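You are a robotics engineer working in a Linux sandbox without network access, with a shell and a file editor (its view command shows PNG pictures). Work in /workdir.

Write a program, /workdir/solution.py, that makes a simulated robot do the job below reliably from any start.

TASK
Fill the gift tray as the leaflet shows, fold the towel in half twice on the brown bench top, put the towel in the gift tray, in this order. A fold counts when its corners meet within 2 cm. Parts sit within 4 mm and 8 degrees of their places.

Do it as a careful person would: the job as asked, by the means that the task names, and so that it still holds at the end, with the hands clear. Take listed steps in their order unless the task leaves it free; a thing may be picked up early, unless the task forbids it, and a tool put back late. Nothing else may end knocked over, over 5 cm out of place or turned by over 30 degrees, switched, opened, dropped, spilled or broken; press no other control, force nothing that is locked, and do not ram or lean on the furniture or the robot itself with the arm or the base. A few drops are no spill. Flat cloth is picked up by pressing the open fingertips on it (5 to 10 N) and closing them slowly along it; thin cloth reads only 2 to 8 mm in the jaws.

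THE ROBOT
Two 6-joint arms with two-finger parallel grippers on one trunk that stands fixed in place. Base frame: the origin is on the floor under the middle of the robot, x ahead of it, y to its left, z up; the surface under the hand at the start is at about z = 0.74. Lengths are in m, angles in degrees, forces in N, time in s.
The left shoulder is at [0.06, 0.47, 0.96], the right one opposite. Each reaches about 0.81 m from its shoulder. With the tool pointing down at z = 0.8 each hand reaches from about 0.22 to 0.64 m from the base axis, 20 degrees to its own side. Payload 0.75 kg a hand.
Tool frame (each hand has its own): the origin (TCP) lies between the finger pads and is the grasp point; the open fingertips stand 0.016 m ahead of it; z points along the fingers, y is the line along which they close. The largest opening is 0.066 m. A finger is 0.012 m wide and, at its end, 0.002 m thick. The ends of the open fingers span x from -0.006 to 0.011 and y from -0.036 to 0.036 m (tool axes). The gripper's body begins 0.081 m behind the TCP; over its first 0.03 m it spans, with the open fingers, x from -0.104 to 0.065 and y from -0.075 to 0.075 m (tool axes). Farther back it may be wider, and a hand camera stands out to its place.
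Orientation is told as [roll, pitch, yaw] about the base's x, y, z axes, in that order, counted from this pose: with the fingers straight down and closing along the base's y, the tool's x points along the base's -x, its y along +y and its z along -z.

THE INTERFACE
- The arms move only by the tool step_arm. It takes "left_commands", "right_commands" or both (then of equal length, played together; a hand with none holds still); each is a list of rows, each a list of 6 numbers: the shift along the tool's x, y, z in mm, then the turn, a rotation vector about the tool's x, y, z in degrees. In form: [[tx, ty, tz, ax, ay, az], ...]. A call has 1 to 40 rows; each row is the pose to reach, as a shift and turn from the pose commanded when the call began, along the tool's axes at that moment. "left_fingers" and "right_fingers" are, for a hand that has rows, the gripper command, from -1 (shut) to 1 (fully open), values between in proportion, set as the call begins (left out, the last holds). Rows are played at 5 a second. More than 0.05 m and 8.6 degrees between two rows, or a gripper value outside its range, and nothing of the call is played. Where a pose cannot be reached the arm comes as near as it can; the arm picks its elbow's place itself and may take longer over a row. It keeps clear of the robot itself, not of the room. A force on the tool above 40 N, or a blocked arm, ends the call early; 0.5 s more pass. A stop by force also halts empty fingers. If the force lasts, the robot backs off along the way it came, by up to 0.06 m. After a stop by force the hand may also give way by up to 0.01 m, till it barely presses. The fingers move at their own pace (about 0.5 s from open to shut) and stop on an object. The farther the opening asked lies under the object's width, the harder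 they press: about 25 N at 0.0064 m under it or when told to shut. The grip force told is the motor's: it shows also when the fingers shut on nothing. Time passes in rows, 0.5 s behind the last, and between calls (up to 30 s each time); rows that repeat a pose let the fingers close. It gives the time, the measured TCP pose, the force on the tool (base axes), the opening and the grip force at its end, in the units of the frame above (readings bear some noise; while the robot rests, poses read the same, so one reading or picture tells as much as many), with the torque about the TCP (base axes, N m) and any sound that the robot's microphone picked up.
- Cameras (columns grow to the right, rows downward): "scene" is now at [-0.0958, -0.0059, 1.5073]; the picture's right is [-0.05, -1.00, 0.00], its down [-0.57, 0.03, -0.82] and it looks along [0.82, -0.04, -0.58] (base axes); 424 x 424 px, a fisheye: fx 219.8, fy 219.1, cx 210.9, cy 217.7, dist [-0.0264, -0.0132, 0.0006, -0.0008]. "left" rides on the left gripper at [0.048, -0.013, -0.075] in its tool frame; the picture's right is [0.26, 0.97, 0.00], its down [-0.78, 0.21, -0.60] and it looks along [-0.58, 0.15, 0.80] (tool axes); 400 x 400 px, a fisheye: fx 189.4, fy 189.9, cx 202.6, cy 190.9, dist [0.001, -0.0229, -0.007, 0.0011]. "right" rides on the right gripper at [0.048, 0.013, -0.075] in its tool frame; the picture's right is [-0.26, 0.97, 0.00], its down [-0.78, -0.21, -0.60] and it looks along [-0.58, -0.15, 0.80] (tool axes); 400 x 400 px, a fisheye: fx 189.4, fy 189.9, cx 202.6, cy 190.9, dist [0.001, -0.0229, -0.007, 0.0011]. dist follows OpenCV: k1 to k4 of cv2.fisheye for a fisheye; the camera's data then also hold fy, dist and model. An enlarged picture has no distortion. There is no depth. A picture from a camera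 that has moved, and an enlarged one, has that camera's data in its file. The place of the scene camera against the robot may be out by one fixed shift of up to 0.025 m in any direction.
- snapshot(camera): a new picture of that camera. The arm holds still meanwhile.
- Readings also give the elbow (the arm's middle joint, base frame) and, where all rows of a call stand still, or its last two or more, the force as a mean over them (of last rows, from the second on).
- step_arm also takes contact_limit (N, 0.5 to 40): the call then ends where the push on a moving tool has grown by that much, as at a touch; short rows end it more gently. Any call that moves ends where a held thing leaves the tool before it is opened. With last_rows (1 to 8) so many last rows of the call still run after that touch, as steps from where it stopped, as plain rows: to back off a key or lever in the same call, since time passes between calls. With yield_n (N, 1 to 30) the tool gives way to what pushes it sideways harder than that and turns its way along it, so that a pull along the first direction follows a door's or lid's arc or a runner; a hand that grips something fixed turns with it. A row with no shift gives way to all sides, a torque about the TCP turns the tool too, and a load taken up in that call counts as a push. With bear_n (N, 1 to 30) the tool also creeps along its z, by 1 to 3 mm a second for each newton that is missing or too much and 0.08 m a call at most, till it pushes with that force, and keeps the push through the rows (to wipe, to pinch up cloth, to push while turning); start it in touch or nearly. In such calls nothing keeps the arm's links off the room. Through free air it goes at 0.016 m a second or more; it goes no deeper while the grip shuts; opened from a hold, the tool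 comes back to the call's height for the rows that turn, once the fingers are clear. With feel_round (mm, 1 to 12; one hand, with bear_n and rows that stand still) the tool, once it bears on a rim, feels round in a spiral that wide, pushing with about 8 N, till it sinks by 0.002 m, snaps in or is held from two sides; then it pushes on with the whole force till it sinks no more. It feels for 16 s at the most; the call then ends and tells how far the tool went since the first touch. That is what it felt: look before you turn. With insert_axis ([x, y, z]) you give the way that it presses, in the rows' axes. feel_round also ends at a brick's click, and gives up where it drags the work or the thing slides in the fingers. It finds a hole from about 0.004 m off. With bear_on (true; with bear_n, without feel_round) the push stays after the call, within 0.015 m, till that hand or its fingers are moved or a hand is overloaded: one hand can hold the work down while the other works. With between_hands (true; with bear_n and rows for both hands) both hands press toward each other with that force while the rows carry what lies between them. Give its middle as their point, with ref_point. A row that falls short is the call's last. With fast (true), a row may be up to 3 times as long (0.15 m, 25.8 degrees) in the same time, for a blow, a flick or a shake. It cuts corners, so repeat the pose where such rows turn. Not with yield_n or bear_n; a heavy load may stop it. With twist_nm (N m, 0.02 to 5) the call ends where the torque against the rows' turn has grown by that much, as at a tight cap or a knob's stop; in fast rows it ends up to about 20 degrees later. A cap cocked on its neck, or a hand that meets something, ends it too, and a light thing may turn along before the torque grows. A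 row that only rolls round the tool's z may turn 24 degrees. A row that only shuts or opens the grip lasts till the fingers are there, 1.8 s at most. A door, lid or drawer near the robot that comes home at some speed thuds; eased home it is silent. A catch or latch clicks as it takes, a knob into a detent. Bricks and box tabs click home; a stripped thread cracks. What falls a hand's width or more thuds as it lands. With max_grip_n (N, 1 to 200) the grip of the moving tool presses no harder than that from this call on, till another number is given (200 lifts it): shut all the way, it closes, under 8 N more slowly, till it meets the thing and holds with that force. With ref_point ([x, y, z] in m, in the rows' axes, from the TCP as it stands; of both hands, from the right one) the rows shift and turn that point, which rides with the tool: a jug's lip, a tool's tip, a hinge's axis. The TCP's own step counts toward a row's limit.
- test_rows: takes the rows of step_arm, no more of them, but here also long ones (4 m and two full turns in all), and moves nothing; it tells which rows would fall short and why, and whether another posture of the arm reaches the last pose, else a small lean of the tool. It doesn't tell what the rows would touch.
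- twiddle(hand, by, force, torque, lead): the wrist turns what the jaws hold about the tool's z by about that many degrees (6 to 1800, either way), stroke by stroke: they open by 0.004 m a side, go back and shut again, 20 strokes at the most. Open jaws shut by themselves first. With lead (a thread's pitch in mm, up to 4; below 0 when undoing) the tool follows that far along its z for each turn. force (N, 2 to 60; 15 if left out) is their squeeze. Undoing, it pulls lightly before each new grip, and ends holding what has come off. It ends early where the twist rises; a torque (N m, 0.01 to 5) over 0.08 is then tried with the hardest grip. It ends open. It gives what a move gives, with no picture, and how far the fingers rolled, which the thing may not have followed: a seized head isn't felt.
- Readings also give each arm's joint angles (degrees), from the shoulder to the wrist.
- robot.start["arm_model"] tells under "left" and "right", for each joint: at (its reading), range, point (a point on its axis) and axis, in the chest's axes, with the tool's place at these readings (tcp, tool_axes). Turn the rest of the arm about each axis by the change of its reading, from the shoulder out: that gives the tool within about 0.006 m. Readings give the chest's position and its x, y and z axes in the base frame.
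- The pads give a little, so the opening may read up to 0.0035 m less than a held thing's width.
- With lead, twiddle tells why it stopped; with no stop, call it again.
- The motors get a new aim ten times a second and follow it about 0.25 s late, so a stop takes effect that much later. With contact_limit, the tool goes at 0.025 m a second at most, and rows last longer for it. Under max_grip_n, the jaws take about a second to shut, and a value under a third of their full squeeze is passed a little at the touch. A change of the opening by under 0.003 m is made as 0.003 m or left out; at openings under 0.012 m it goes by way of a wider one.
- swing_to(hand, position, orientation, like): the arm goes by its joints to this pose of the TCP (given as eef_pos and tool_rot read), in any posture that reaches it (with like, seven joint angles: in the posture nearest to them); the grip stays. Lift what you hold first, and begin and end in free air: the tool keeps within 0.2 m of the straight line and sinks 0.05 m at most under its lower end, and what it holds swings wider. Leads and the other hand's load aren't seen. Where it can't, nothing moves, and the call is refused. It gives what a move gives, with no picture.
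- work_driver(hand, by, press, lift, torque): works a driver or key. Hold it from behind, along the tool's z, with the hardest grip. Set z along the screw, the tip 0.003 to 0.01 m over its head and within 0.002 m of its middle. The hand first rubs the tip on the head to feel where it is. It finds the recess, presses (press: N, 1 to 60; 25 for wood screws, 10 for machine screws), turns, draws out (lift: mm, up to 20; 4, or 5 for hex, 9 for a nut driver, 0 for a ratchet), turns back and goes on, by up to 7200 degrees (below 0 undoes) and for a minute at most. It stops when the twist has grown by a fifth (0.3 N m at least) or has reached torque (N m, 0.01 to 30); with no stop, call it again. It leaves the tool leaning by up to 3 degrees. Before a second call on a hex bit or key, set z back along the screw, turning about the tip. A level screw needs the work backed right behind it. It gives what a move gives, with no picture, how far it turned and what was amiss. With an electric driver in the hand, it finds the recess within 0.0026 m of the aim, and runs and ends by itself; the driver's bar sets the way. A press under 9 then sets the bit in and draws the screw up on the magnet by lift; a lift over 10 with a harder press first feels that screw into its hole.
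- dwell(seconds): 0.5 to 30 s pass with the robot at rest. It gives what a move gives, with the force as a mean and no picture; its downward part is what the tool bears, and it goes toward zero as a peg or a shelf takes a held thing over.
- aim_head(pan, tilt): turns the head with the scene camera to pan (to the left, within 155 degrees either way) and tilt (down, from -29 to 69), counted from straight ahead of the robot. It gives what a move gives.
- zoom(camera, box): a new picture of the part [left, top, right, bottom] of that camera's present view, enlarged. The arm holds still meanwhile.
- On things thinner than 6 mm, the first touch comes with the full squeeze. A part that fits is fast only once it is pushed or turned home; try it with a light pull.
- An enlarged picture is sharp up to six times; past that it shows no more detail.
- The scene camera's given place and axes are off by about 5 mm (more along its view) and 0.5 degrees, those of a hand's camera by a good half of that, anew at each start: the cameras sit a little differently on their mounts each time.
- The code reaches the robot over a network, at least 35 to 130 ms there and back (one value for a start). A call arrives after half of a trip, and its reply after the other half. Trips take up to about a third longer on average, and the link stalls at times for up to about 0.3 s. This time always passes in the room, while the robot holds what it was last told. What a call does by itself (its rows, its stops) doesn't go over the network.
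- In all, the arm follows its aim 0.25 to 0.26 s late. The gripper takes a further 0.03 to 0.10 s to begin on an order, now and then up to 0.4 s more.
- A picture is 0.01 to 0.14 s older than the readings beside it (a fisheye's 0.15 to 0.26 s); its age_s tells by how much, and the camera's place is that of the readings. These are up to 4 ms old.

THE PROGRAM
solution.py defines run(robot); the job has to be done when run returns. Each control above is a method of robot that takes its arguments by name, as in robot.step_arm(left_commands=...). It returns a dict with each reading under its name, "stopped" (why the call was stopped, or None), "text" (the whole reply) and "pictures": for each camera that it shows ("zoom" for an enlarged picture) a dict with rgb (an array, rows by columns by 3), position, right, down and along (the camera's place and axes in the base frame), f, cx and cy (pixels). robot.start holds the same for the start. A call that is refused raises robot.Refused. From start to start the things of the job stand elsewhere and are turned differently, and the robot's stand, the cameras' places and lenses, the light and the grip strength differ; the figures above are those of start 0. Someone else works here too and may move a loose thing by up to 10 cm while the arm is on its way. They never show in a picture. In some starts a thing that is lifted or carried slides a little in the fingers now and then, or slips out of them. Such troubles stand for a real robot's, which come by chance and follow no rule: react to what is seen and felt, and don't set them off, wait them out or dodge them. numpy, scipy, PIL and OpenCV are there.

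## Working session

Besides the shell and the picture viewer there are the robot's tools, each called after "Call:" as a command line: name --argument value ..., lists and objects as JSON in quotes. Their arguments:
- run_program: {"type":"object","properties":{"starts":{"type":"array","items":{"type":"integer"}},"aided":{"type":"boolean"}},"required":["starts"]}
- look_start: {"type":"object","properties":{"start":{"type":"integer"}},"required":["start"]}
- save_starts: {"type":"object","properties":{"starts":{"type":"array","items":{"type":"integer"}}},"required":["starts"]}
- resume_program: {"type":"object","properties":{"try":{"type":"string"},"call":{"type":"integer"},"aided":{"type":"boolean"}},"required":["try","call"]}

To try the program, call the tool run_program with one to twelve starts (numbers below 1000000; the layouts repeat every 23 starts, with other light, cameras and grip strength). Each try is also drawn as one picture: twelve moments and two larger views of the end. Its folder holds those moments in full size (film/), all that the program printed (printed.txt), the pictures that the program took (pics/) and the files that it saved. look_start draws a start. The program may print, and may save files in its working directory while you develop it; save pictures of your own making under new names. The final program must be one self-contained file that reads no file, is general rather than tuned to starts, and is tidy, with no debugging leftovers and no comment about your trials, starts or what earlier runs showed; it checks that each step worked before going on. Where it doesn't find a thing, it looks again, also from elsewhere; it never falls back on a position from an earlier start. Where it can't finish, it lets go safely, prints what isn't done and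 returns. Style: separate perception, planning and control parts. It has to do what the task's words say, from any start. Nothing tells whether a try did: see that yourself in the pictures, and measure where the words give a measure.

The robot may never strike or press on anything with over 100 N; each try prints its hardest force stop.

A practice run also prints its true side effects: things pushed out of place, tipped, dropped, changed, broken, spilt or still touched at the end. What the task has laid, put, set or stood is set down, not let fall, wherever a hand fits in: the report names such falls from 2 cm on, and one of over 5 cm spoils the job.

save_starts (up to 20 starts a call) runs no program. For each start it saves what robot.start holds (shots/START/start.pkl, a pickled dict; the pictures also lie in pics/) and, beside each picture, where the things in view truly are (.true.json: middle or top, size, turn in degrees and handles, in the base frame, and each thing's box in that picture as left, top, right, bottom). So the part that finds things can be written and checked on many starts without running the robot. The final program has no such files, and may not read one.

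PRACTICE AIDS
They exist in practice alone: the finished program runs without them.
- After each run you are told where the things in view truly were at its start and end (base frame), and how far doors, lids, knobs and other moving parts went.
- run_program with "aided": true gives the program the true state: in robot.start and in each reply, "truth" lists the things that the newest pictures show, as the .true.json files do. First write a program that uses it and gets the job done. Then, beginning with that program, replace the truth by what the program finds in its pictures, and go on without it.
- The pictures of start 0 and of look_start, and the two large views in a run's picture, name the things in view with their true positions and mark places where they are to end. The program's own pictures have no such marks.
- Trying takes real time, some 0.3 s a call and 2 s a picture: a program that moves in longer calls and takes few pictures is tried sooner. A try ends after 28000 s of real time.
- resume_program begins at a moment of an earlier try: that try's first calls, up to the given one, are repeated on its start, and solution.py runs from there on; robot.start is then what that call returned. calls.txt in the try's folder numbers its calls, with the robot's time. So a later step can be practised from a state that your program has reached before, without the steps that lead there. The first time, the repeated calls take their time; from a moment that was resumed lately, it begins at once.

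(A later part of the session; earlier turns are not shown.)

```bash
cd /workdir; cat src/50_planning.py src/65_looking.py src/90_run.py
```

```text
# ======================================================================================
# Planning: free space, grasps and paths
# ======================================================================================

GRIP_POINT = np.array([0.003, 0.0, 0.004])
AMPLE = 0.085
ROW_STEP, ROW_TURN = 0.03, np.radians(7.0)
PARKED = {hand: frame([0.28, 0.62 * SIDE[hand], 1.06], TOOL_DOWN) for hand in HANDS}


class Room:
    """What stands on the bench, and how far an arm stays from it."""

    def __init__(self, calibration):
        self.calibration = calibration
        self.poses = {}

    def changed(self, poses):
        """This room with some things moved, or gone where their pose is None."""
        room = Room(self.calibration)
        room.poses = {thing: pose for thing, pose in {**self.poses, **poses}.items()
                      if pose is not None}
        return room

    def gap(self, points, without=()):
        """The least distance from the things, the bench, the robot's stand and the next table."""
        x, y, z = points.T
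        return min(self.thing_gap(points, without), z.min() - BENCH_Z,
                   np.maximum(x - 0.17, z - 0.80).min(), np.maximum(y + 0.72, z - 0.95).min())

    def thing_gap(self, points, without=()):
        """The least distance of the points from the things on the bench, AMPLE at the most."""
        gap = AMPLE
        for thing, pose in self.poses.items():
            if thing in without:
                continue
            low, high = apply(pose, thing.bounds).min(0), apply(pose, thing.bounds).max(0)
            near = points[np.all((points > low - AMPLE) & (points < high + AMPLE), axis=1)]
            if len(near):
                gap = min(gap, thing.distance(apply(inverse(pose), near)).min())
        return float(gap)

    def reach(self, hand, tool):
        """How far the joints stay from their limits at this tool pose, in radians."""
        return CHAINS[hand].margin(self.calibration.joints(hand, tool))

    def arm_gap(self, hand, joints, shape, without=()):
        """The gap of an arm whose tool carries the points `shape`."""
        elbow, wrist, _ = CHAINS[hand].links(joints)
        tool = self.calibration.tool(hand, joints)
        spine = np.vstack([between(elbow, wrist, 6), between(wrist, apply(tool, [0, 0, -0.12]), 3)])
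        return min(self.gap(apply(tool, shape), without), self.gap(spine, without) - WRIST_RADIUS)


def eased(count):
    """Shares of a way for `count` rows that start and end gently."""
    share = np.arange(1, count + 1) / count
    return share - 0.6 * np.sin(2 * np.pi * share) / (2 * np.pi)


def joint_line(hand, start, end, step=ROW_STEP):
    """Rows of joint angles that sweep from one posture to another."""
    poses = [CHAINS[hand].forward(start + share * (end - start)) for share in np.linspace(0, 1, 9)]
    moves = np.array([difference(b, a) for a, b in itertools.pairwise(poses)])
    count = 8 * 1.6 * max(np.linalg.norm(moves[:, :3], axis=1).max() / (1.4 * step),
                          np.linalg.norm(moves[:, 3:], axis=1).max() / ROW_TURN)
    return [start + share * (end - start) for share in eased(max(1, int(np.ceil(count))))]


def pose_line(start, end, step=ROW_STEP):
    """Tool poses along the straight line from one to another."""
    change = difference(end, start)
    count = 1.6 * max(np.linalg.norm(change[:3]) / (1.4 * step), np.linalg.norm(change[3:]) / ROW_TURN)
    return [nudged(start, share * change) for share in eased(max(1, int(np.ceil(count))))]


def plan_travel(room, hand, start, end, shape, without=()):
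    """Rows of joint angles from one posture to another that keep clear of things, or None."""
    chain = CHAINS[hand]

    def raised(joints, lift, pull):
        pose = chain.forward(joints)
        inward = unit((chain.shoulder - pose[:3, 3]) * [1.0, 1.0, 0.0])
        return chain.limited(chain.backward(shifted(pose, lift * UP + pull * inward)))

    def gap(joints):
        return room.arm_gap(hand, joints, shape, without)

    level = max(chain.forward(start)[2, 3], chain.forward(end)[2, 3])
    ends = gap(start), gap(end)
    best, best_lack = None, 0.008
    for lift, pull in ((None, 0.0), (0.0, 0.0), (0.04, 0.0), (0.08, 0.0), (0.08, 0.06),
                       (0.13, 0.03), (0.13, 0.12), (0.2, 0.1)):
        vias = [] if lift is None else [
            raised(joints, level + lift - chain.forward(joints)[2, 3], pull)
            for joints in (start, end)]
        rows = [row for a, b in itertools.pairwise([start, *vias, end])
                for row in joint_line(hand, a, b)]
        tips = np.array([chain.forward(row)[:3, 3] for row in rows])
        wanted = np.min([np.full(len(rows), 0.03)] + [
            least - 0.001 + 0.15 * np.linalg.norm(tips - chain.forward(joints)[:3, 3], axis=1)
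            for least, joints in zip(ends, (start, end))], axis=0)
        lack = max(need - gap(row) for need, row in zip(wanted, rows))
        if lack <= 0:
            return rows
        if lack < best_lack:
            best, best_lack = rows, lack
    return best


def plan_tray_views(room, hand, tray):
    """Tool poses, as different as may be, from which a hand's camera sees the tray."""
    middle = apply(tray, TRAY.middle)
    toward = bearing(middle - CHAINS[hand].shoulder)
    mount = room.calibration.mount(hand)
    sight = unit([-0.35, 0.08 * SIDE[hand], 0.93])
    wishes = ((0, 0, 0), (0, 5, 85), (0, 5, -85), (40, 30, -30), (-40, 30, 30), (0, 35, 0))
    if hand == "left":
        wishes = ((0, 30, 0), (0, 45, 60), (0, 45, -60), (-25, 20, 10))
    poses = []
    for swing, tilt, spin in np.radians(wishes):
        for distance, lean in itertools.product((0.27, 0.32, 0.38, 0.45, 0.53), (0.0, 0.2, 0.4)):
            axes = tool_axes(toward + swing, tilt + lean, spin)
            pose = frame(middle - axes @ (distance * sight + mount[:3, 3]), axes)
            joints = room.calibration.joints(hand, pose)
            if room.reach(hand, pose) > 0.1 and room.arm_gap(
                    hand, joints, gripper_points(FULL_OPENING)) > 0.039:
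                poses.append(pose)
                break
    return poses


@dataclass
class Transfer:
    """One way to carry a part. `grip` is the tool's pose in its frame as the jaws close."""
    part: Part
    hand: str
    grip: np.ndarray
    goal: np.ndarray
    cost: float
    final: bool = False


# The jaws' play on each side and the least gap from other things, when taking and when releasing.
TAKING, RELEASING = (0.010, 0.006), (0.0035, 0.003)
RELEASE_HEIGHT = 0.002


def squared(part, grip):
    """The grip once the closing jaws have turned a box to face them."""
    skew = 0.0 if part.round else wrap(bearing(grip[:3, 1]), np.pi / 2)
    return frame(axes=about_z(-skew)) @ grip


def gripped(part, grip):
    """The part's pose in the tool's frame once the jaws have shut at this grip."""
    held = inverse(squared(part, grip))
    return shifted(held, [0.0, -apply(held, grip[2, 3] * UP)[1], 0.0])


def grip_width(part, grip):
    between_jaws = part.cloud[part.cloud[:, 2] > grip[2, 3] - 0.018]
    return float(np.ptp(between_jaws @ grip[:3, 1]))


def open_for(part, grip, play):
    return round(min(FULL_OPENING, grip_width(part, grip) + 2 * play), 3)


def hover_height(part, pose, tool):
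    """How far over a grasp the fingertips are well above the part."""
    return max(0.04, apply(pose, part.cloud)[:, 2].max() + 0.035 - tool[2, 3])


def grasp_cost(room, hand, part, pose, grip, purpose):
    """The cost of lowering the hand to this grip on the part at `pose`; inf if it cannot."""
    play, least_gap = purpose
    tool = pose @ grip
    column = [shifted(tool, share * hover_height(part, pose, tool) * UP) for share in (0, 0.5, 1)]
    postures = [room.calibration.joints(hand, each) for each in column[::2]]
    reach = min(map(CHAINS[hand].margin, postures))
    if reach < np.radians(3.0):
        return np.inf
    shape = gripper_points(open_for(part, grip, play))
    if part.distance(apply(grip, shape)).min() < 0.002:
        return np.inf
    gap = AMPLE
    for each in column:
        gap = min(gap, room.gap(apply(each, shape), [part]))
        if gap < least_gap:
            return np.inf
    return (0.2 * (2 * least_gap / min(gap, 0.02)) ** 2 + 0.5 * ramp(reach, 0.35, 0.05)
            + 0.05 * postures[0][5] ** 2 + 0.1 * postures[0][3] ** 2)


def plan_transfer(room, hand, part, goals, tilts, skews=(0,)):
    """The cheapest way for a hand to take the part and stand it at one of the goals, or None."""
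    pose = room.poses[part]
    yaws = np.radians(np.arange(0, 360, 15) if part.round else
                      np.add.outer([0, 90, 180, 270], skews).ravel())
    best = None
    for tilt, height in itertools.product(np.radians(tilts), part.grips):
        cost = 1.5 * tilt ** 2 + 0.25 * (height > part.grips[0])
        if best is not None and cost + 0.1 > best.cost:
            continue
        grips = [frame(height * UP, tool_axes(yaw, tilt)) @ frame(-GRIP_POINT) for yaw in yaws]
        takes = [(grasp_cost(room, hand, part, pose, grip, TAKING)
                  + 12 * max(0.0, grip_width(part, grip) - 2 * part.half.min())
                  + 4 * np.linalg.norm(difference(squared(part, grip), grip)[3:]), grip)
                 for grip in grips if grip_width(part, grip) < FULL_OPENING - 0.01]
        takes = sorted((take for take in takes if take[0] < np.inf), key=lambda take: take[0])
        for take_cost, grip in takes[:1 if part.round else 4]:
            for goal, turn in itertools.product(goals, yaws if part.round else (0.0, np.pi)):
                goal = goal @ frame(axes=about_z(turn))
                total = cost + take_cost + grasp_cost(
                    room, hand, part, shifted(goal, RELEASE_HEIGHT * UP), squared(part, grip),
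                    RELEASING)
                if total < (np.inf if best is None else best.cost):
                    best = Transfer(part, hand, grip, goal, total)
    return best


def plan_insertion(room, part):
    """A transfer by the right hand straight into the part's pocket, or None."""
    seat = room.poses[TRAY] @ TRAY.seat(part)
    plan = plan_transfer(room, "right", part, [seat], (0, 10, -10, 20, -20, 30, 40))
    return plan and dataclasses.replace(plan, final=True)


def plan_relay(room, part, spots):
    """A transfer by either hand to a free spot from where the part is easy to insert, or None."""
    start = room.poses[part][:3, 3]
    post = np.array([0.03, 0.06, 0.09])[:, None] * UP
    crowding = np.array([AMPLE - room.thing_gap(spot + post, [part]) for spot in spots])
    spans = {hand: np.linalg.norm((spots - CHAINS[hand].shoulder)[:, :2], axis=1) for hand in HANDS}
    ways = np.linalg.norm(spots - start, axis=1)
    turns = np.radians([0] if part.round else [0, 30, 60, 90, 120, 150])
    plans = []
    for hand in HANDS:
        drawback = (12 * crowding + 0.5 * ways + 10.0 * (ways < 0.08)
                    + 8 * np.maximum(spans["right"] - 0.5, 0) + 4 * np.maximum(spans[hand] - 0.55, 0))
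        for _ in range(min(4, len(spots))):
            spot = spots[np.argmin(drawback)]
            drawback[np.linalg.norm(spots - spot, axis=1) < 0.06] += 100.0
            first = plan_transfer(room, hand, part, [frame(spot, about_z(turn)) for turn in turns],
                                  (0, 15, -15, 30, 40, 50, 60, 75, 90), (0, 12, -12, 24, -24))
            if first is None:
                continue
            second = plan_insertion(room.changed({part: first.goal}), part)
            if second:
                plans.append(dataclasses.replace(first, cost=first.cost + second.cost))
                break
    return min(plans, key=lambda plan: plan.cost, default=None)


def plan_delivery(room, plan, spots):
    """A new goal for a part in the hand: its pocket if that was meant, else a free spot; or None."""
    part, hand, grip = plan.part, plan.hand, squared(plan.part, plan.grip)
    yaws = np.radians(np.arange(0, 360, 15))
    seat = room.poses[TRAY] @ TRAY.seat(part)
    goals = [(seat @ frame(axes=about_z(yaw)), True) for yaw in yaws[::1 if part.round else 12]
             if plan.final]
    spans = np.linalg.norm((spots - CHAINS["right"].shoulder)[:, :2], axis=1)
    goals += [(frame(spot, about_z(yaw)), False)
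              for spot in spots[np.argsort(np.abs(spans - 0.45))[:200:8]] for yaw in yaws[::3]]
    plans = [Transfer(part, hand, grip, goal, 5.0 * (not final) + grasp_cost(
        room, hand, part, shifted(goal, RELEASE_HEIGHT * UP), grip, RELEASING), final)
        for goal, final in goals]
    return min((plan for plan in plans if plan.cost < np.inf), key=lambda plan: plan.cost,
               default=None)


def plan_next(room, waiting, spots):
    """The next transfer. Parts that will be hard to reach in their turn are moved closer first."""
    seats = {part: room.poses[TRAY] @ TRAY.seat(part) for part in waiting}
    later = {part: room.changed({other: seats[other] for other in waiting[:index]})
             for index, part in enumerate(waiting)}
    direct = {part: plan_insertion(later[part], part) for part in waiting}
    awkward = [part for part in waiting if direct[part] is None or direct[part].cost > 3.0]
    for part in awkward:
        relay = plan_relay(room, part, spots)
        if relay and (direct[part] is None or relay.cost < direct[part].cost - 0.5):
            return relay
    for part in awkward:
        if direct[part] or part is not waiting[0] and plan_relay(later[part], part, spots):
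            continue
        others = sorted((other for other in waiting if other is not part), key=lambda other:
                        np.linalg.norm((room.poses[other] - room.poses[part])[:3, 3]))
        for blockers in (*itertools.combinations(others[:4], 1), *itertools.combinations(others[:4], 2)):
            if plan_relay(room.changed(dict.fromkeys(blockers)), part, spots):
                for blocker in blockers:
                    if relay := plan_relay(room, blocker, spots):
                        return relay
    return direct[waiting[0]]


# ======================================================================================
# Control: using the cameras
# ======================================================================================

class Eyes:
    """Takes pictures and keeps the room up to date with what they show."""

    def __init__(self, robot, arms, room):
        self.robot, self.arms, self.room = robot, arms, room
        self.calibration = room.calibration
        self.lenses, self.balances = dict(robot.start["pictures"]), {}
        self.bench_edge = 0.2

    def _view(self, camera, picture):
        view = View(picture, self.calibration.camera(camera, reported_pose(picture)),
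                    self.balances.get(camera))
        pieces = []
        for hand in HANDS:
            joints, opening = self.arms.joints(hand), self.arms.opening(hand)
            tool = self.calibration.tool(hand, joints)
            if camera == hand:
                pieces += [apply(tool, piece) for piece in finger_pieces(opening)]
            elif camera == "scene":
                pieces += arm_pieces(hand, CHAINS[hand].backward(tool), opening)
        return view.without(pieces, 0.008 if camera == "scene" else 0.025)

    def glance(self, camera):
        """The camera's whole view, with the robot masked out."""
        picture = self.lenses[camera] = self.robot.snapshot(camera=camera)["pictures"][camera]
        view = self._view(camera, picture)
        self.balances.setdefault(camera, view.balance)
        return view

    def close_up(self, camera, points):
        """An enlarged view that holds these points."""
        pose = (self.calibration.camera(camera, reported_pose(self.lenses[camera]))
                if camera == "scene" else self.arms.tool(camera) @ self.calibration.mount(camera))
        wide = View(self.lenses[camera], pose)
        at = wide.project(points)
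        half = np.clip(np.ptp(at, axis=0).max() / 2 + 3, wide.size[0] / 12, wide.size[0] / 3.5)
        middle = np.clip((at.min(0) + at.max(0)) / 2, half, wide.size - half - 1)
        box = np.round(np.r_[middle - half, middle + half]).astype(int).tolist()
        return self._view(camera, self.robot.zoom(camera=camera, box=box)["pictures"]["zoom"])

    def past_parts(self, view, target=None, beyond=None):
        """The view without the parts, or without those that may hide the point `beyond`."""
        limit = np.inf if beyond is None else np.linalg.norm((beyond - view.eye)[:2])
        return view.without([piece for part in PARTS if part is not target and part in self.room.poses
                             and np.linalg.norm((self.room.poses[part][:3, 3] - view.eye)[:2]) < limit
                             for piece in placed(part, self.room.poses[part])], 0.004)

    def around(self, thing, margin):
        """Points that bound a thing and a margin round it."""
        corners = apply(self.room.poses[thing], thing.bounds)
        return np.vstack([corners + margin * way for way in circle(4)])

    def bench_spots(self, spacing):
        """Spots on the bench, outside the tray and in front of the leaflet."""
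        spots = np.array(list(itertools.product(np.arange(self.bench_edge, 0.86, spacing),
                                                np.arange(-0.68, 0.55, spacing), [BENCH_Z])))
        keep = np.any(np.abs(apply(inverse(self.room.poses[TRAY]), spots)[:, :2])
                      > TRAY.HALF + 0.005, axis=1)
        if LEAFLET in self.room.poses:
            keep &= LEAFLET.distance(apply(inverse(self.room.poses[LEAFLET]), spots)) > 0.008
        return spots[keep]

    def free_spots(self):
        """Spots where the scene camera sees bare bench all round."""
        view, spots = self.glance("scene"), self.bench_spots(0.02)
        ring = np.vstack([radius * circle(12) for radius in (0.02, 0.04, 0.055)])
        bare = sample(view.colour("brown") * view.open, view.project(spots[:, None] + ring))
        return spots[(bare.min(1) > 0.15) & (spots[:, 1] > -0.5)
                     & (spots[:, 0] > self.bench_edge + 0.055)]

    def find_tray(self):
        """Looks for the tray with the scene camera. Returns the close view and its free fit."""
        for _ in range(3):
            guess = spot_tray(self.past_parts(self.glance("scene")))
            if guess is not None:
                self.room.poses[TRAY] = guess
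                view = self.past_parts(self.close_up("scene", self.around(TRAY, 0.02)))
                fit = sight_tray([view], guess, 0.015, 0.015)
                if fit is not None:
                    self.room.poses[TRAY] = fit_pose([view], TRAY, standing_at(levelled(fit.pose)),
                                                     [0.01, 0.01, 0.03]).pose
                    return view, fit
        raise Setback("the gift tray is not to be seen")

    def follow_tray(self, view):
        """The tray's pose as a view shows it near its known place, or None."""
        known = self.room.poses[TRAY]
        fit = fit_pose([self.past_parts(view)], TRAY, lambda v: nudged(known, v),
                       [0.006, 0.006, 0.002, 0.005, 0.005, 0.02], reaches=(8, 5, 3, 2.5, 2.5))
        note("tray", fit.matched, fit.expected, 1000 * fit.values)
        if fit.support < 0.5 or fit.matched < 40:
            return None
        self.room.poses[TRAY] = levelled(fit.pose)
        return fit.pose

    def find_parts(self, view, parts, spots):
        """Looks for parts that stand at any of the spots. Returns those that it does not find."""
        for part in parts:
            self.room.poses.pop(part, None)
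        missing, seen = list(parts), view
        while missing:
            fits = {part: fit for part in missing if (fit := spot_standing(seen, part, spots))}
            if not fits:
                break
            best = max(fit.support for fit in fits.values())
            for part, fit in fits.items():
                if fit.support >= min(best, 0.7):
                    note("found", part.name, fit.matched, fit.expected, fit.pose[:2, 3] * 1000)
                    self.room.poses[part] = fit.pose
                    missing.remove(part)
            seen = self.past_parts(view)
        return missing

    def follow_part(self, view, part):
        """The pose, as a hand's camera sees it, of a part that stands near its known place; or None."""
        known = self.room.poses[part]
        view = self.past_parts(view, part, known[:3, 3])
        spread = np.array([0.005, 0.005, 0.003, 0.008, 0.008, 1e-6 if part.round else 0.08])

        def place(v):
            return nudged(known, v)

        fit = max((fit_pose([view], NearPart(part), place, spread, start, (8, 5, 4, 3, 2.5, 2.5))
                   for start in (None, search_pose(view, part, place, spread))),
                  key=lambda each: each.matched)
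        note("follow", part.name, fit.matched, fit.expected, 1000 * fit.values)
        if fit.support < 0.5 or fit.matched < 25 or not shows_colour(view, part, fit.pose):
            return None
        self.room.poses[part] = levelled(fit.pose)
        return fit.pose

    def held_pose(self, view, hand, part, expected, measured):
        """The pose of a held part in the tool's frame, or None.

        An `expected` pose that was `measured` stands unless the part has clearly slid.
        """
        tool, model = view.pose @ inverse(self.calibration.mount(hand)), NearPart(part)
        spread = np.array([0.002, 0.0015, 0.0015, 0.012, 0.012, 1e-6 if part.round else 0.04, 0.0])
        spread = spread * (0.2 if measured else 1.0) + [0, 0, 0, 0, 0, 0, 0.005]

        def place(v):
            return shifted(tool @ frame(v[:3], rotation(v[3:6])) @ expected, -v[6] * UP)

        fits = [fit_pose([view], model, place, spread, [0, 0, 0, 0, 0, 0, slide], (5, 4, 3, 2.5, 2.5))
                for slide in (0.0, 0.005, 0.01, 0.016)]
        best = max(fits, key=lambda fit: fit.support - 8 * abs(fit.values[6]))
        if measured and abs(best.values[6]) < 0.0015:
            best.pose = tool @ expected
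        note("held", part.name, [(f.matched, f.expected) for f in fits], 1000 * best.values)
        return inverse(tool) @ best.pose if best.support > 0.35 and best.matched > 20 else None

    def is_seated(self, view, part):
        """Whether the view shows the part in its pocket; None if too little of it is in sight."""
        seat = self.room.poses[TRAY] @ TRAY.seat(part)
        fit = fit_pose([self.past_parts(view, part, seat[:3, 3])], UpperPart(part),
                       lambda v: nudged(seat, v), [0.002, 0.002, 0.003, 0.03, 0.03, 0.03])
        note("seated", part.name, fit.matched, fit.expected, 1000 * fit.values)
        if fit.expected < 25:
            return None
        return fit.support > 0.45 and fit.values[2] < 0.007


def run(robot):
    place = Workplace(robot)
    place.survey()
    check_all(place)
    Filling(place).run()
    place.park(*HANDS)
    place.eyes.glance("scene")
```

```bash
cd /workdir; cat src/70_filling.py src/99_dev.py; cat runs/019_start2/notes.txt | tail -60
```

```text
# ======================================================================================
# The job: surveying the bench and filling the tray
# ======================================================================================

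def persist(work, recover, patience):
    """Does the work; after each setback, up to `patience` times, it recovers and goes on."""
    for attempt in range(patience + 1):
        try:
            if attempt:
                recover()
            return work()
        except Setback as setback:
            print(f"Setback: {setback}.")
            reason = str(setback)
    raise Defeat(reason)


class Workplace:
    """The robot at its bench: finds its bearings and moves its arms about safely."""

    HEAD = {"pan": 0.0, "tilt": 50.0}

    def __init__(self, robot):
        self.robot = robot
        self.calibration = Calibration({
            hand: inverse(read_pose(robot.start, hand)) @ reported_pose(robot.start["pictures"][hand])
            for hand in HANDS})
        self.room = Room(self.calibration)
        self.arms = Arms(robot, self.calibration)
        self.eyes = Eyes(robot, self.arms, self.room)

    def route(self, hand, pose, opening=None, load=None):
        """Rows to a tool pose. `load` is a part and its pose in the tool's frame."""
        shape = gripper_points(round(max(opening or 0.0, self.arms.opening(hand)), 3))
        if load:
            shape = np.vstack([shape, scattered(apply(load[1], load[0].cloud[::5]), 0.012)])
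        rows = plan_travel(self.room, hand, self.arms.joints(hand),
                           self.calibration.joints(hand, pose), shape, load[:1] if load else ())
        if rows is None:
            raise Setback(f"there is no clear way for the {hand} hand")
        return rows

    def travel(self, hand, pose, opening=None, load=None):
        self.arms.follow({hand: self.route(hand, pose, opening, load)},
                         {} if opening is None else {hand: opening})

    def back_off(self, hand):
        """Lifts a hand that is low down, as far as it can go straight up."""
        tool = self.arms.tool(hand)
        for lift in np.arange(BENCH_Z + 0.2 - tool[2, 3], 0.01, -0.02):
            if self.room.reach(hand, shifted(tool, lift * UP)) > 0.0:
                self.arms.line(hand, shifted(tool, lift * UP), 0.015)
                return

    def parking(self, hand, load):
        """Where a hand waits; with a load, it keeps its slant."""
        if load is None:
            return PARKED[hand]
        axes = self.arms.tool(hand)[:3, :3]
        poses = [frame(PARKED[hand][:3, 3] + [0.1, 0.0, -0.06], about_z(turn) @ axes)
                 for turn in np.radians(np.arange(0, 360, 15))]
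        return max(poses, key=lambda pose: self.room.reach(hand, pose))

    def park(self, *hands):
        """Takes the hands out of the scene camera's way."""
        paths = {hand: self.route(hand, PARKED[hand]) for hand in hands
                 if self.arms.miss(hand, PARKED[hand]) > 0.03}
        if paths:
            self.arms.follow(paths)

    def survey(self):
        """Finds the tray, the leaflet and the parts, and calibrates the arms on the tray."""
        for hand in HANDS:
            self.arms.swing(hand, PARKED[hand])
        self.park(*HANDS)
        self.robot.aim_head(**self.HEAD)
        for _ in range(3):
            view, fit = self.eyes.find_tray()
            self.calibration.restart(self.room.poses[TRAY])
            self.calibration.add("scene", view, fit)
            self.find_things(PARTS)
            counts = [self.show_tray_to(hand) for hand in ("right", "left")]
            self.eyes.find_tray()
            moved = difference(self.room.poses[TRAY], self.calibration.tray)
            note("survey", counts, moved * 1000)
            if counts[0] >= 3 and counts[1] >= 2 and np.linalg.norm(moved[[0, 1, 5]] * [1, 1, 0.2]) < 0.005:
                self.find_things(PARTS)
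                return
        raise Setback("the cameras do not agree on where the gift tray is")

    def show_tray_to(self, hand):
        """Calibrates an arm by views of the tray. Returns how many of them were of use."""
        count = 0
        self.room.poses[TRAY] = self.calibration.tray
        for pose in plan_tray_views(self.room, hand, self.calibration.tray):
            self.travel(hand, pose, FULL_OPENING)
            view = self.eyes.past_parts(self.eyes.glance(hand))
            fit = sight_tray([view], self.calibration.tray, 0.012, 0.03 if count else 0.06)
            note("sight", hand, fit and (fit.matched, fit.expected, fit.values * 1000))
            if fit is not None:
                self.calibration.add(hand, view, fit)
                count += 1
        self.park(hand)
        return count

    def find_things(self, parts):
        """Finds the leaflet and these parts with the scene camera. Returns the parts not found."""
        view = self.eyes.glance("scene")
        self.eyes.bench_edge, leaflet = spot_bench_edge(view), spot_leaflet(view)
        if leaflet is not None:
            self.room.poses[LEAFLET] = leaflet
        spots = self.eyes.bench_spots(0.004)
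        for x, y in ((0.48, -0.06), (0.42, 0.25), (0.40, -0.42), (0.65, 0.0)):
            if parts:
                middle = np.array([x, y, BENCH_Z])
                view = self.eyes.close_up("scene", middle + box_corners([-0.24, -0.23, 0], [0.24, 0.23, 0.08]))
                parts = self.eyes.find_parts(view, parts,
                                             spots[np.abs(spots - middle).max(1) < 0.28])
        return parts


class Filling:
    """Puts the parts in their pockets, in the leaflet's order."""

    DEPTH = TRAY.POCKET_TOP - TRAY.FLOOR

    def __init__(self, place):
        self.place, self.room, self.arms, self.eyes = place, place.room, place.arms, place.eyes
        self.waiting = list(PARTS)
        self.plan = self.held = None

    def run(self):
        persist(self.work, self.recover, 10)

    def work(self):
        while self.waiting:
            if self.held is None:
                self.choose()
                self.take()
            if self.plan.final:
                self.insert()
                self.waiting.remove(self.plan.part)
            else:
                self.stand()

    def recover(self):
        """Backs off after a setback and finds out where everything is now."""
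        if self.plan:
            part, hand = self.plan.part, self.plan.hand
            if self.held is not None and not self.holds():
                self.held = None
            self.place.back_off(hand)
            self.place.travel(hand, self.place.parking(hand, self.load), load=self.load)
        self.eyes.find_tray()
        view = self.eyes.close_up("scene", self.eyes.around(TRAY, 0.06))
        free = [part for part in PARTS if self.held is None or part is not self.plan.part]
        seated = [part for part in PARTS if part not in self.waiting]
        for part in free:
            self.room.poses[part] = self.room.poses[TRAY] @ TRAY.seat(part)
            if part in self.waiting:
                del self.room.poses[part]
        missing = self.place.find_things([part for part in free if part not in seated])
        for part in missing:
            if self.eyes.is_seated(view, part):
                self.room.poses[part] = self.room.poses[TRAY] @ TRAY.seat(part)
                self.waiting.remove(part)
            else:
                raise Defeat(f"the {part.name} is not to be found")
        if self.held is not None:
            self.plan = plan_delivery(self.room, self.plan, self.eyes.free_spots())
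            if self.plan is None:
                raise Defeat("there is no place to put down what the hand holds")

    @property
    def load(self):
        return None if self.held is None else (self.plan.part, self.held)

    def holds(self):
        width = grip_width(self.plan.part, inverse(self.held))
        return abs(self.arms.opening(self.plan.hand) - width) < 0.009

    def choose(self):
        self.plan = plan_next(self.room, self.waiting, self.eyes.free_spots())
        if self.plan is None:
            raise Setback(f"the {self.waiting[0].name} is out of reach")
        note("PLAN", self.plan.part.name, self.plan.hand, self.plan.final, self.plan.cost, np.degrees(np.arccos(-self.plan.grip[2, 2])))
        self.place.park(*(hand for hand in HANDS if hand != self.plan.hand))

    def take(self):
        part, hand, grip = self.plan.part, self.plan.hand, self.plan.grip
        known = self.room.poses[part]
        rise = hover_height(part, known, known @ grip)
        self.place.travel(hand, shifted(known @ grip, rise * UP), open_for(part, grip, TAKING[0]))
        pose = self.eyes.follow_part(self.eyes.glance(hand), part)
        if pose is None:
            raise Setback(f"the {part.name} is not where it was")
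        check(part, pose)
        self.arms.sink(hand, pose @ grip, (rise - 0.015, 0.016, 0.006, 0.0))
        if self.arms.miss(hand, pose @ grip) > 0.008:
            raise Setback(f"something is in the way to the {part.name}")
        self.arms.grip({hand: 0.0}, 5)
        tool = self.arms.tool(hand)
        self.held = gripped(part, inverse(pose) @ tool)
        note("width", self.arms.opening(hand), grip_width(part, inverse(self.held)))
        if not self.holds():
            self.held = None
            self.arms.grip({hand: open_for(part, grip, TAKING[0])})
            raise Setback(f"the jaws missed the {part.name}")
        del self.room.poses[part]
        self.arms.line(hand, shifted(tool, rise * UP), 0.015)
        self.measure_held(self.eyes.glance(hand), False)

    def measure_held(self, view, measured=True):
        part, hand = self.plan.part, self.plan.hand
        held = self.eyes.held_pose(view, hand, part, self.held, measured) if self.holds() else None
        if held is None:
            raise Setback(f"the {part.name} is not in the hand as it was")
        self.held = held
        check(part, self.arms.tool(hand) @ held)

    def stand(self):
        part, hand, goal = self.plan.part, self.plan.hand, self.plan.goal
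        self.place.travel(hand, shifted(goal, 0.045 * UP) @ inverse(self.held), load=self.load)
        self.measure_held(self.eyes.glance(hand))
        tool = goal @ inverse(self.held)
        self.arms.sink(hand, tool, (0.028, 0.016, 0.009))
        if self.arms.feel_down(hand, tool, (0.003, -0.002, -0.006, -0.010)) > 0.012:
            raise Setback(f"something is in the way of the {part.name}")
        self.release(goal, TAKING[0] / 2)
        if self.eyes.follow_part(self.eyes.glance(hand), part) is None:
            raise Setback(f"the {part.name} does not stand where it was put")
        check(part, self.room.poses[part])

    def release(self, pose, play):
        """Lets go of the part, which stands at `pose`, and lifts the hand."""
        part, hand, tool = self.plan.part, self.plan.hand, self.arms.tool(self.plan.hand)
        check_seat(part)
        self.arms.grip({hand: min(FULL_OPENING, self.arms.opening(hand) + 2 * play + 0.002)}, 4)
        self.held, self.room.poses[part] = None, pose
        self.arms.line(hand, shifted(tool, hover_height(part, pose, tool) * UP), 0.012)

    def sight_pocket(self, pocket):
        """Looks at the held part and the tray. Returns the pose that the part is to have."""
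        part, hand = self.plan.part, self.plan.hand
        view = self.eyes.glance(hand)
        self.measure_held(view)
        tray = self.eyes.follow_tray(view.without(placed(part, self.arms.tool(hand) @ self.held), 0.02))
        if tray is None:
            raise Setback("the gift tray is not where it was")
        return tray @ pocket

    def insert(self):
        part, hand, seat = self.plan.part, self.plan.hand, self.plan.goal
        pocket = inverse(self.room.poses[TRAY]) @ seat
        self.place.travel(hand, shifted(seat, 0.075 * UP) @ inverse(self.held), load=self.load)
        seat = self.sight_pocket(pocket)
        for _ in range(2):
            self.arms.sink(hand, seat @ inverse(self.held), self.DEPTH + np.array([0.03, 0.017]))
            tool = self.sight_pocket(pocket) @ inverse(self.held)
            self.arms.sink(hand, tool, self.DEPTH + np.array([0.010, 0.007, 0.005]), 0.001)
            check_seat(part)
            if self.arms.feel_down(hand, tool, (0.019, 0.013, 0.004, -0.002, -0.006, -0.010)) < 0.011:
                break
        else:
            self.plan = dataclasses.replace(self.plan, final=False)
            raise Setback(f"the {part.name} meets the rim of its pocket")
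        self.release(self.room.poses[TRAY] @ pocket, RELEASING[0])
        if self.eyes.is_seated(self.eyes.glance(hand), part) is False:
            raise Setback(f"the {part.name} does not sit in its pocket")
        check_seat(part)


# ---- development only ----
import pickle, traceback, time, zlib
np.set_printoptions(precision=1, suppress=True, linewidth=170)
DEV = {"log": [], "t": 0.0, "truth": {}}


def note(*a):
    print("[%d %.0fs]" % (len(DEV["log"]) - 1, DEV["t"]), *[round(float(x), 4) if isinstance(x, (float, np.floating)) else x for x in a], file=DEV.setdefault("file", None) or DEV.__setitem__("file", open("notes.txt", "w")) or DEV["file"], flush=True)


def print(*a, _print=print, **k):
    _print(*a, **k)
    if "file" not in k:
        note(*a)


def true_of(thing):
    t = DEV["truth"].get(getattr(thing, "name", "gift tray"))
    if t is None:
        return None
    return frame(np.array(t["centre"]) - thing.middle, about_z(np.radians(t["yaw"]))), t.get("tilt")


def check(thing, pose):
    t = true_of(thing)
    if t:
        note("   truth-est", getattr(thing, "name", "tray"), (apply(t[0], thing.middle) - apply(pose, thing.middle)) * 1000,
             "" if getattr(thing, "round", False) else round(np.degrees(wrap(yaw_of(t[0]) - yaw_of(pose), np.pi)), 1), "tilt", t[1])


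def check_seat(part):
    t, tr = true_of(part), true_of(TRAY)
    if t and tr:
        d = inverse(tr[0] @ TRAY.seat(part)) @ t[0]
        note("   true in seat", part.name, d[:3, 3] * 1000, "" if part.round else round(np.degrees(wrap(yaw_of(d), np.pi)), 1), "tilt", t[1])


def check_all(place):
    for k, v in place.calibration.errors.items():
        note("calib", k, np.r_[np.degrees(v[:6]), v[6:12] * 1000, np.degrees(v[12:])] if len(v) > 6 else v * 1000)
    for thing, pose in place.room.poses.items():
        if thing is not LEAFLET:
            check(thing, pose)


class Logged:
    def __init__(self, robot):
        self.robot, self.start, self.Refused = robot, robot.start, robot.Refused
        self.keep("start", {}, robot.start)

    def keep(self, name, kw, r):
        DEV["t"] = r.get("time_s", DEV["t"])
        for t in r.get("truth") or []:
            if "centre" in t:
                DEV["truth"][t["name"]] = t
        r = dict(r)
        r["pictures"] = {c: {**p, "rgb": cv2.imencode(".png", np.asarray(p["rgb"]))[1]} for c, p in r.get("pictures", {}).items()}
        if DEV.get("place"):
            r["errors"] = {k: v.copy() for k, v in DEV["place"].calibration.errors.items()}
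            r["command"] = {k: v.copy() for k, v in DEV["place"].arms.command.items()}
            r["extra"] = copy.deepcopy(DEV.get("extra"))
            r["room"] = {getattr(k, "name", "tray"): v.copy() for k, v in DEV["place"].room.poses.items()}
        DEV["log"].append((name, kw, r))

    def __getattr__(self, name):
        def call(**kw):
            r = getattr(self.robot, name)(**kw)
            self.keep(name, copy.deepcopy(kw), r)
            return r
        return call


_init = Workplace.__init__


def _logged_init(self, robot):
    _init(self, robot)
    DEV["place"] = self


Workplace.__init__ = _logged_init
_run = run


def resumed(robot):
    state = RESUME[min(RESUME, key=lambda k: abs(k[0] - robot.start["time_s"]) + 1000 * np.abs(np.subtract(k[1], robot.start["left_eef_pos"])).sum())]
    DEV["log"][0][2]["base"] = state
    robot.start = {**robot.start, "pictures": {c: robot.snapshot(camera=c)["pictures"][c] for c in ("scene", *HANDS)}}
    place = Workplace(robot)
    place.calibration.mounts, place.calibration.errors = state["mounts"], state["errors"]
    named = {"tray": TRAY, **{p.name: p for p in (*PARTS, LEAFLET)}}
    place.room.poses = {named[k]: v for k, v in state["room"].items() if k in named}
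    place.eyes.balances = dict(state["balances"])
    if state.get("command"):
        place.arms.command = dict(state["command"])
        for hand in HANDS:
            place.arms._learn(hand)
    DEV["extra"] = state.get("extra") or {}
    place.eyes.bench_edge = spot_bench_edge(place.eyes.glance("scene"))
    return place


def run(robot):
    t0 = time.time()
    try:
        if robot.start["time_s"] > 1:
            experiment(resumed(Logged(robot)))
        else:
            _run(Logged(robot))
    except Exception:
        print(traceback.format_exc()[-420:])
    finally:
        note("real", time.time() - t0, "cpu", time.process_time())
        pickle.dump(DEV["log"], open("log.pkl", "wb"))
[7 340s] LOOK start [[321, 422, 3], [415, 323, 3], [549, 191, 3], [300, 170, 3]] top 0.794 open 0.36
[9 348s]   sink 0.04 [-0.5 -0.3 -1.2 -0.6  1.  -2.4]
[10 350s]   sink 0.025 [-0.1 -0.  -0.8 -3.   0.8 -4. ]
[11 352s]   sink 0.011 [-0.4  1.4 -2.1  8.3  0.1  3.1]
[13 356s] pinched left reach 29.8175 tilt 4.0 width 0.004 [-0.3  1.2 -0.5] [ 2.7  1.8 -0.1]
[15 361s] at [(25, 0.0036, [344, 49, 15])]
[19 372s] LOOK dragged [[321, 422, 3], [415, 323, 3], [568, 114, 3], [331, 24, 6]] top 0.795 open 0.57
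[22 384s]   sink 0.04 [ 1.5  1.3 -0.9  2.4 -2.4  2.4]
[23 386s]   sink 0.028 [-0.  -1.6 -1.4 -3.3  1.3  0.6]
[24 388s]   sink 0.014 [-0.9 -1.3 -2.9 -6.1  3.4  2.3]
[26 393s] pinched right reach 11.1517 tilt 6.3999 width 0.004 [-0.6  0.3  0.8] [1.1 4.1 1.4]
[29 400s]   sink 0.04 [-0.6 -1.9 -2.7 -5.   9.7 -0.1]
[30 402s]   sink 0.025 [-2.7 -0.8 -2.6 -0.3  7.7 -0.5]
[31 404s]   sink 0.011 [-1.3 -0.7 -2.4 -4.2  4.2  2.2]
[33 408s] pinched left reach 25.3617 tilt 10.7628 width 0.004 [-1.3 -0.8  0.6] [-1.  -1.  -0.2]
[35 416s] at [(26, 0.0036, [550, 443, 270]), (13, 0.004, [546, -2, 271])]
[36 416s] LOOK up [[553, 446, 273], [586, 458, 33], [578, -35, 55], [543, -5, 275]] top 1.021 open 0.19
[37 422s] at [(26, 0.0025, [318, 445, 7]), (24, 0.004, [314, -1, 9])]
[41 434s] LOOK laid [[302, 467, 6], [555, 464, 4], [548, -34, 3], [296, -21, 8]] top 0.748 open 1.0
[43 445s]   sink 0.04 [-0.9  1.5  0.4  1.6  0.7 -1.8]
[44 447s]   sink 0.025 [ 1.7  0.9  1.9  9.7 -3.6 -1. ]
[45 449s]   sink 0.011 [ 1.3 -0.   2.1  3.7 -6.  -1. ]
[47 453s] pinched right reach 12.4387 tilt 35.1988 width 0.0025 [2.  0.7 1.3] [0.5 8.2 2.4]
[50 461s]   sink 0.04 [ 1.2 -1.5 -0.1  2.1 -1.1  1.1]
[51 463s]   sink 0.026 [ 1.6  1.3  0.5 -1.8 -7.2 -3.8]
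[52 465s]   sink 0.012 [ 0.9  1.6 -1.   0.9 -4.8 -0.2]
[54 469s] pinched left reach 23.95 tilt 6.3999 width 0.0029 [ 0.   1.8 -0.6] [ 1.1 -3.3 -0.2]
[56 471s] LOOK pinched [[325, 460, 5], [559, 449, 27], [544, -25, 16], [315, -31, 8]] top 0.767 open 1.0
[57 474s] ~~~~~^^^^^^^^^^^^^^^^^^^^^^^^^^^^^^^^^^^^^^^^^^^^^^^^^^^^^^^^^^^^^^^^^^^^
                for hand, path in paths.items()}, openings or {})
                ^^^^^^^^^^^^^^^^^^^^^^^^^^^^^^^^^^^^^^^^^^^^^^^^^
  File "solution.py", line 1381, in _play
    raise Setback(f"the arm {trouble}")
<run_path>.Setback: the arm stopped in row 13 (left hand): the held thing left the tool; the commanded pose is now the measured one

[57 474s] real 251.3881 cpu 1.202
```

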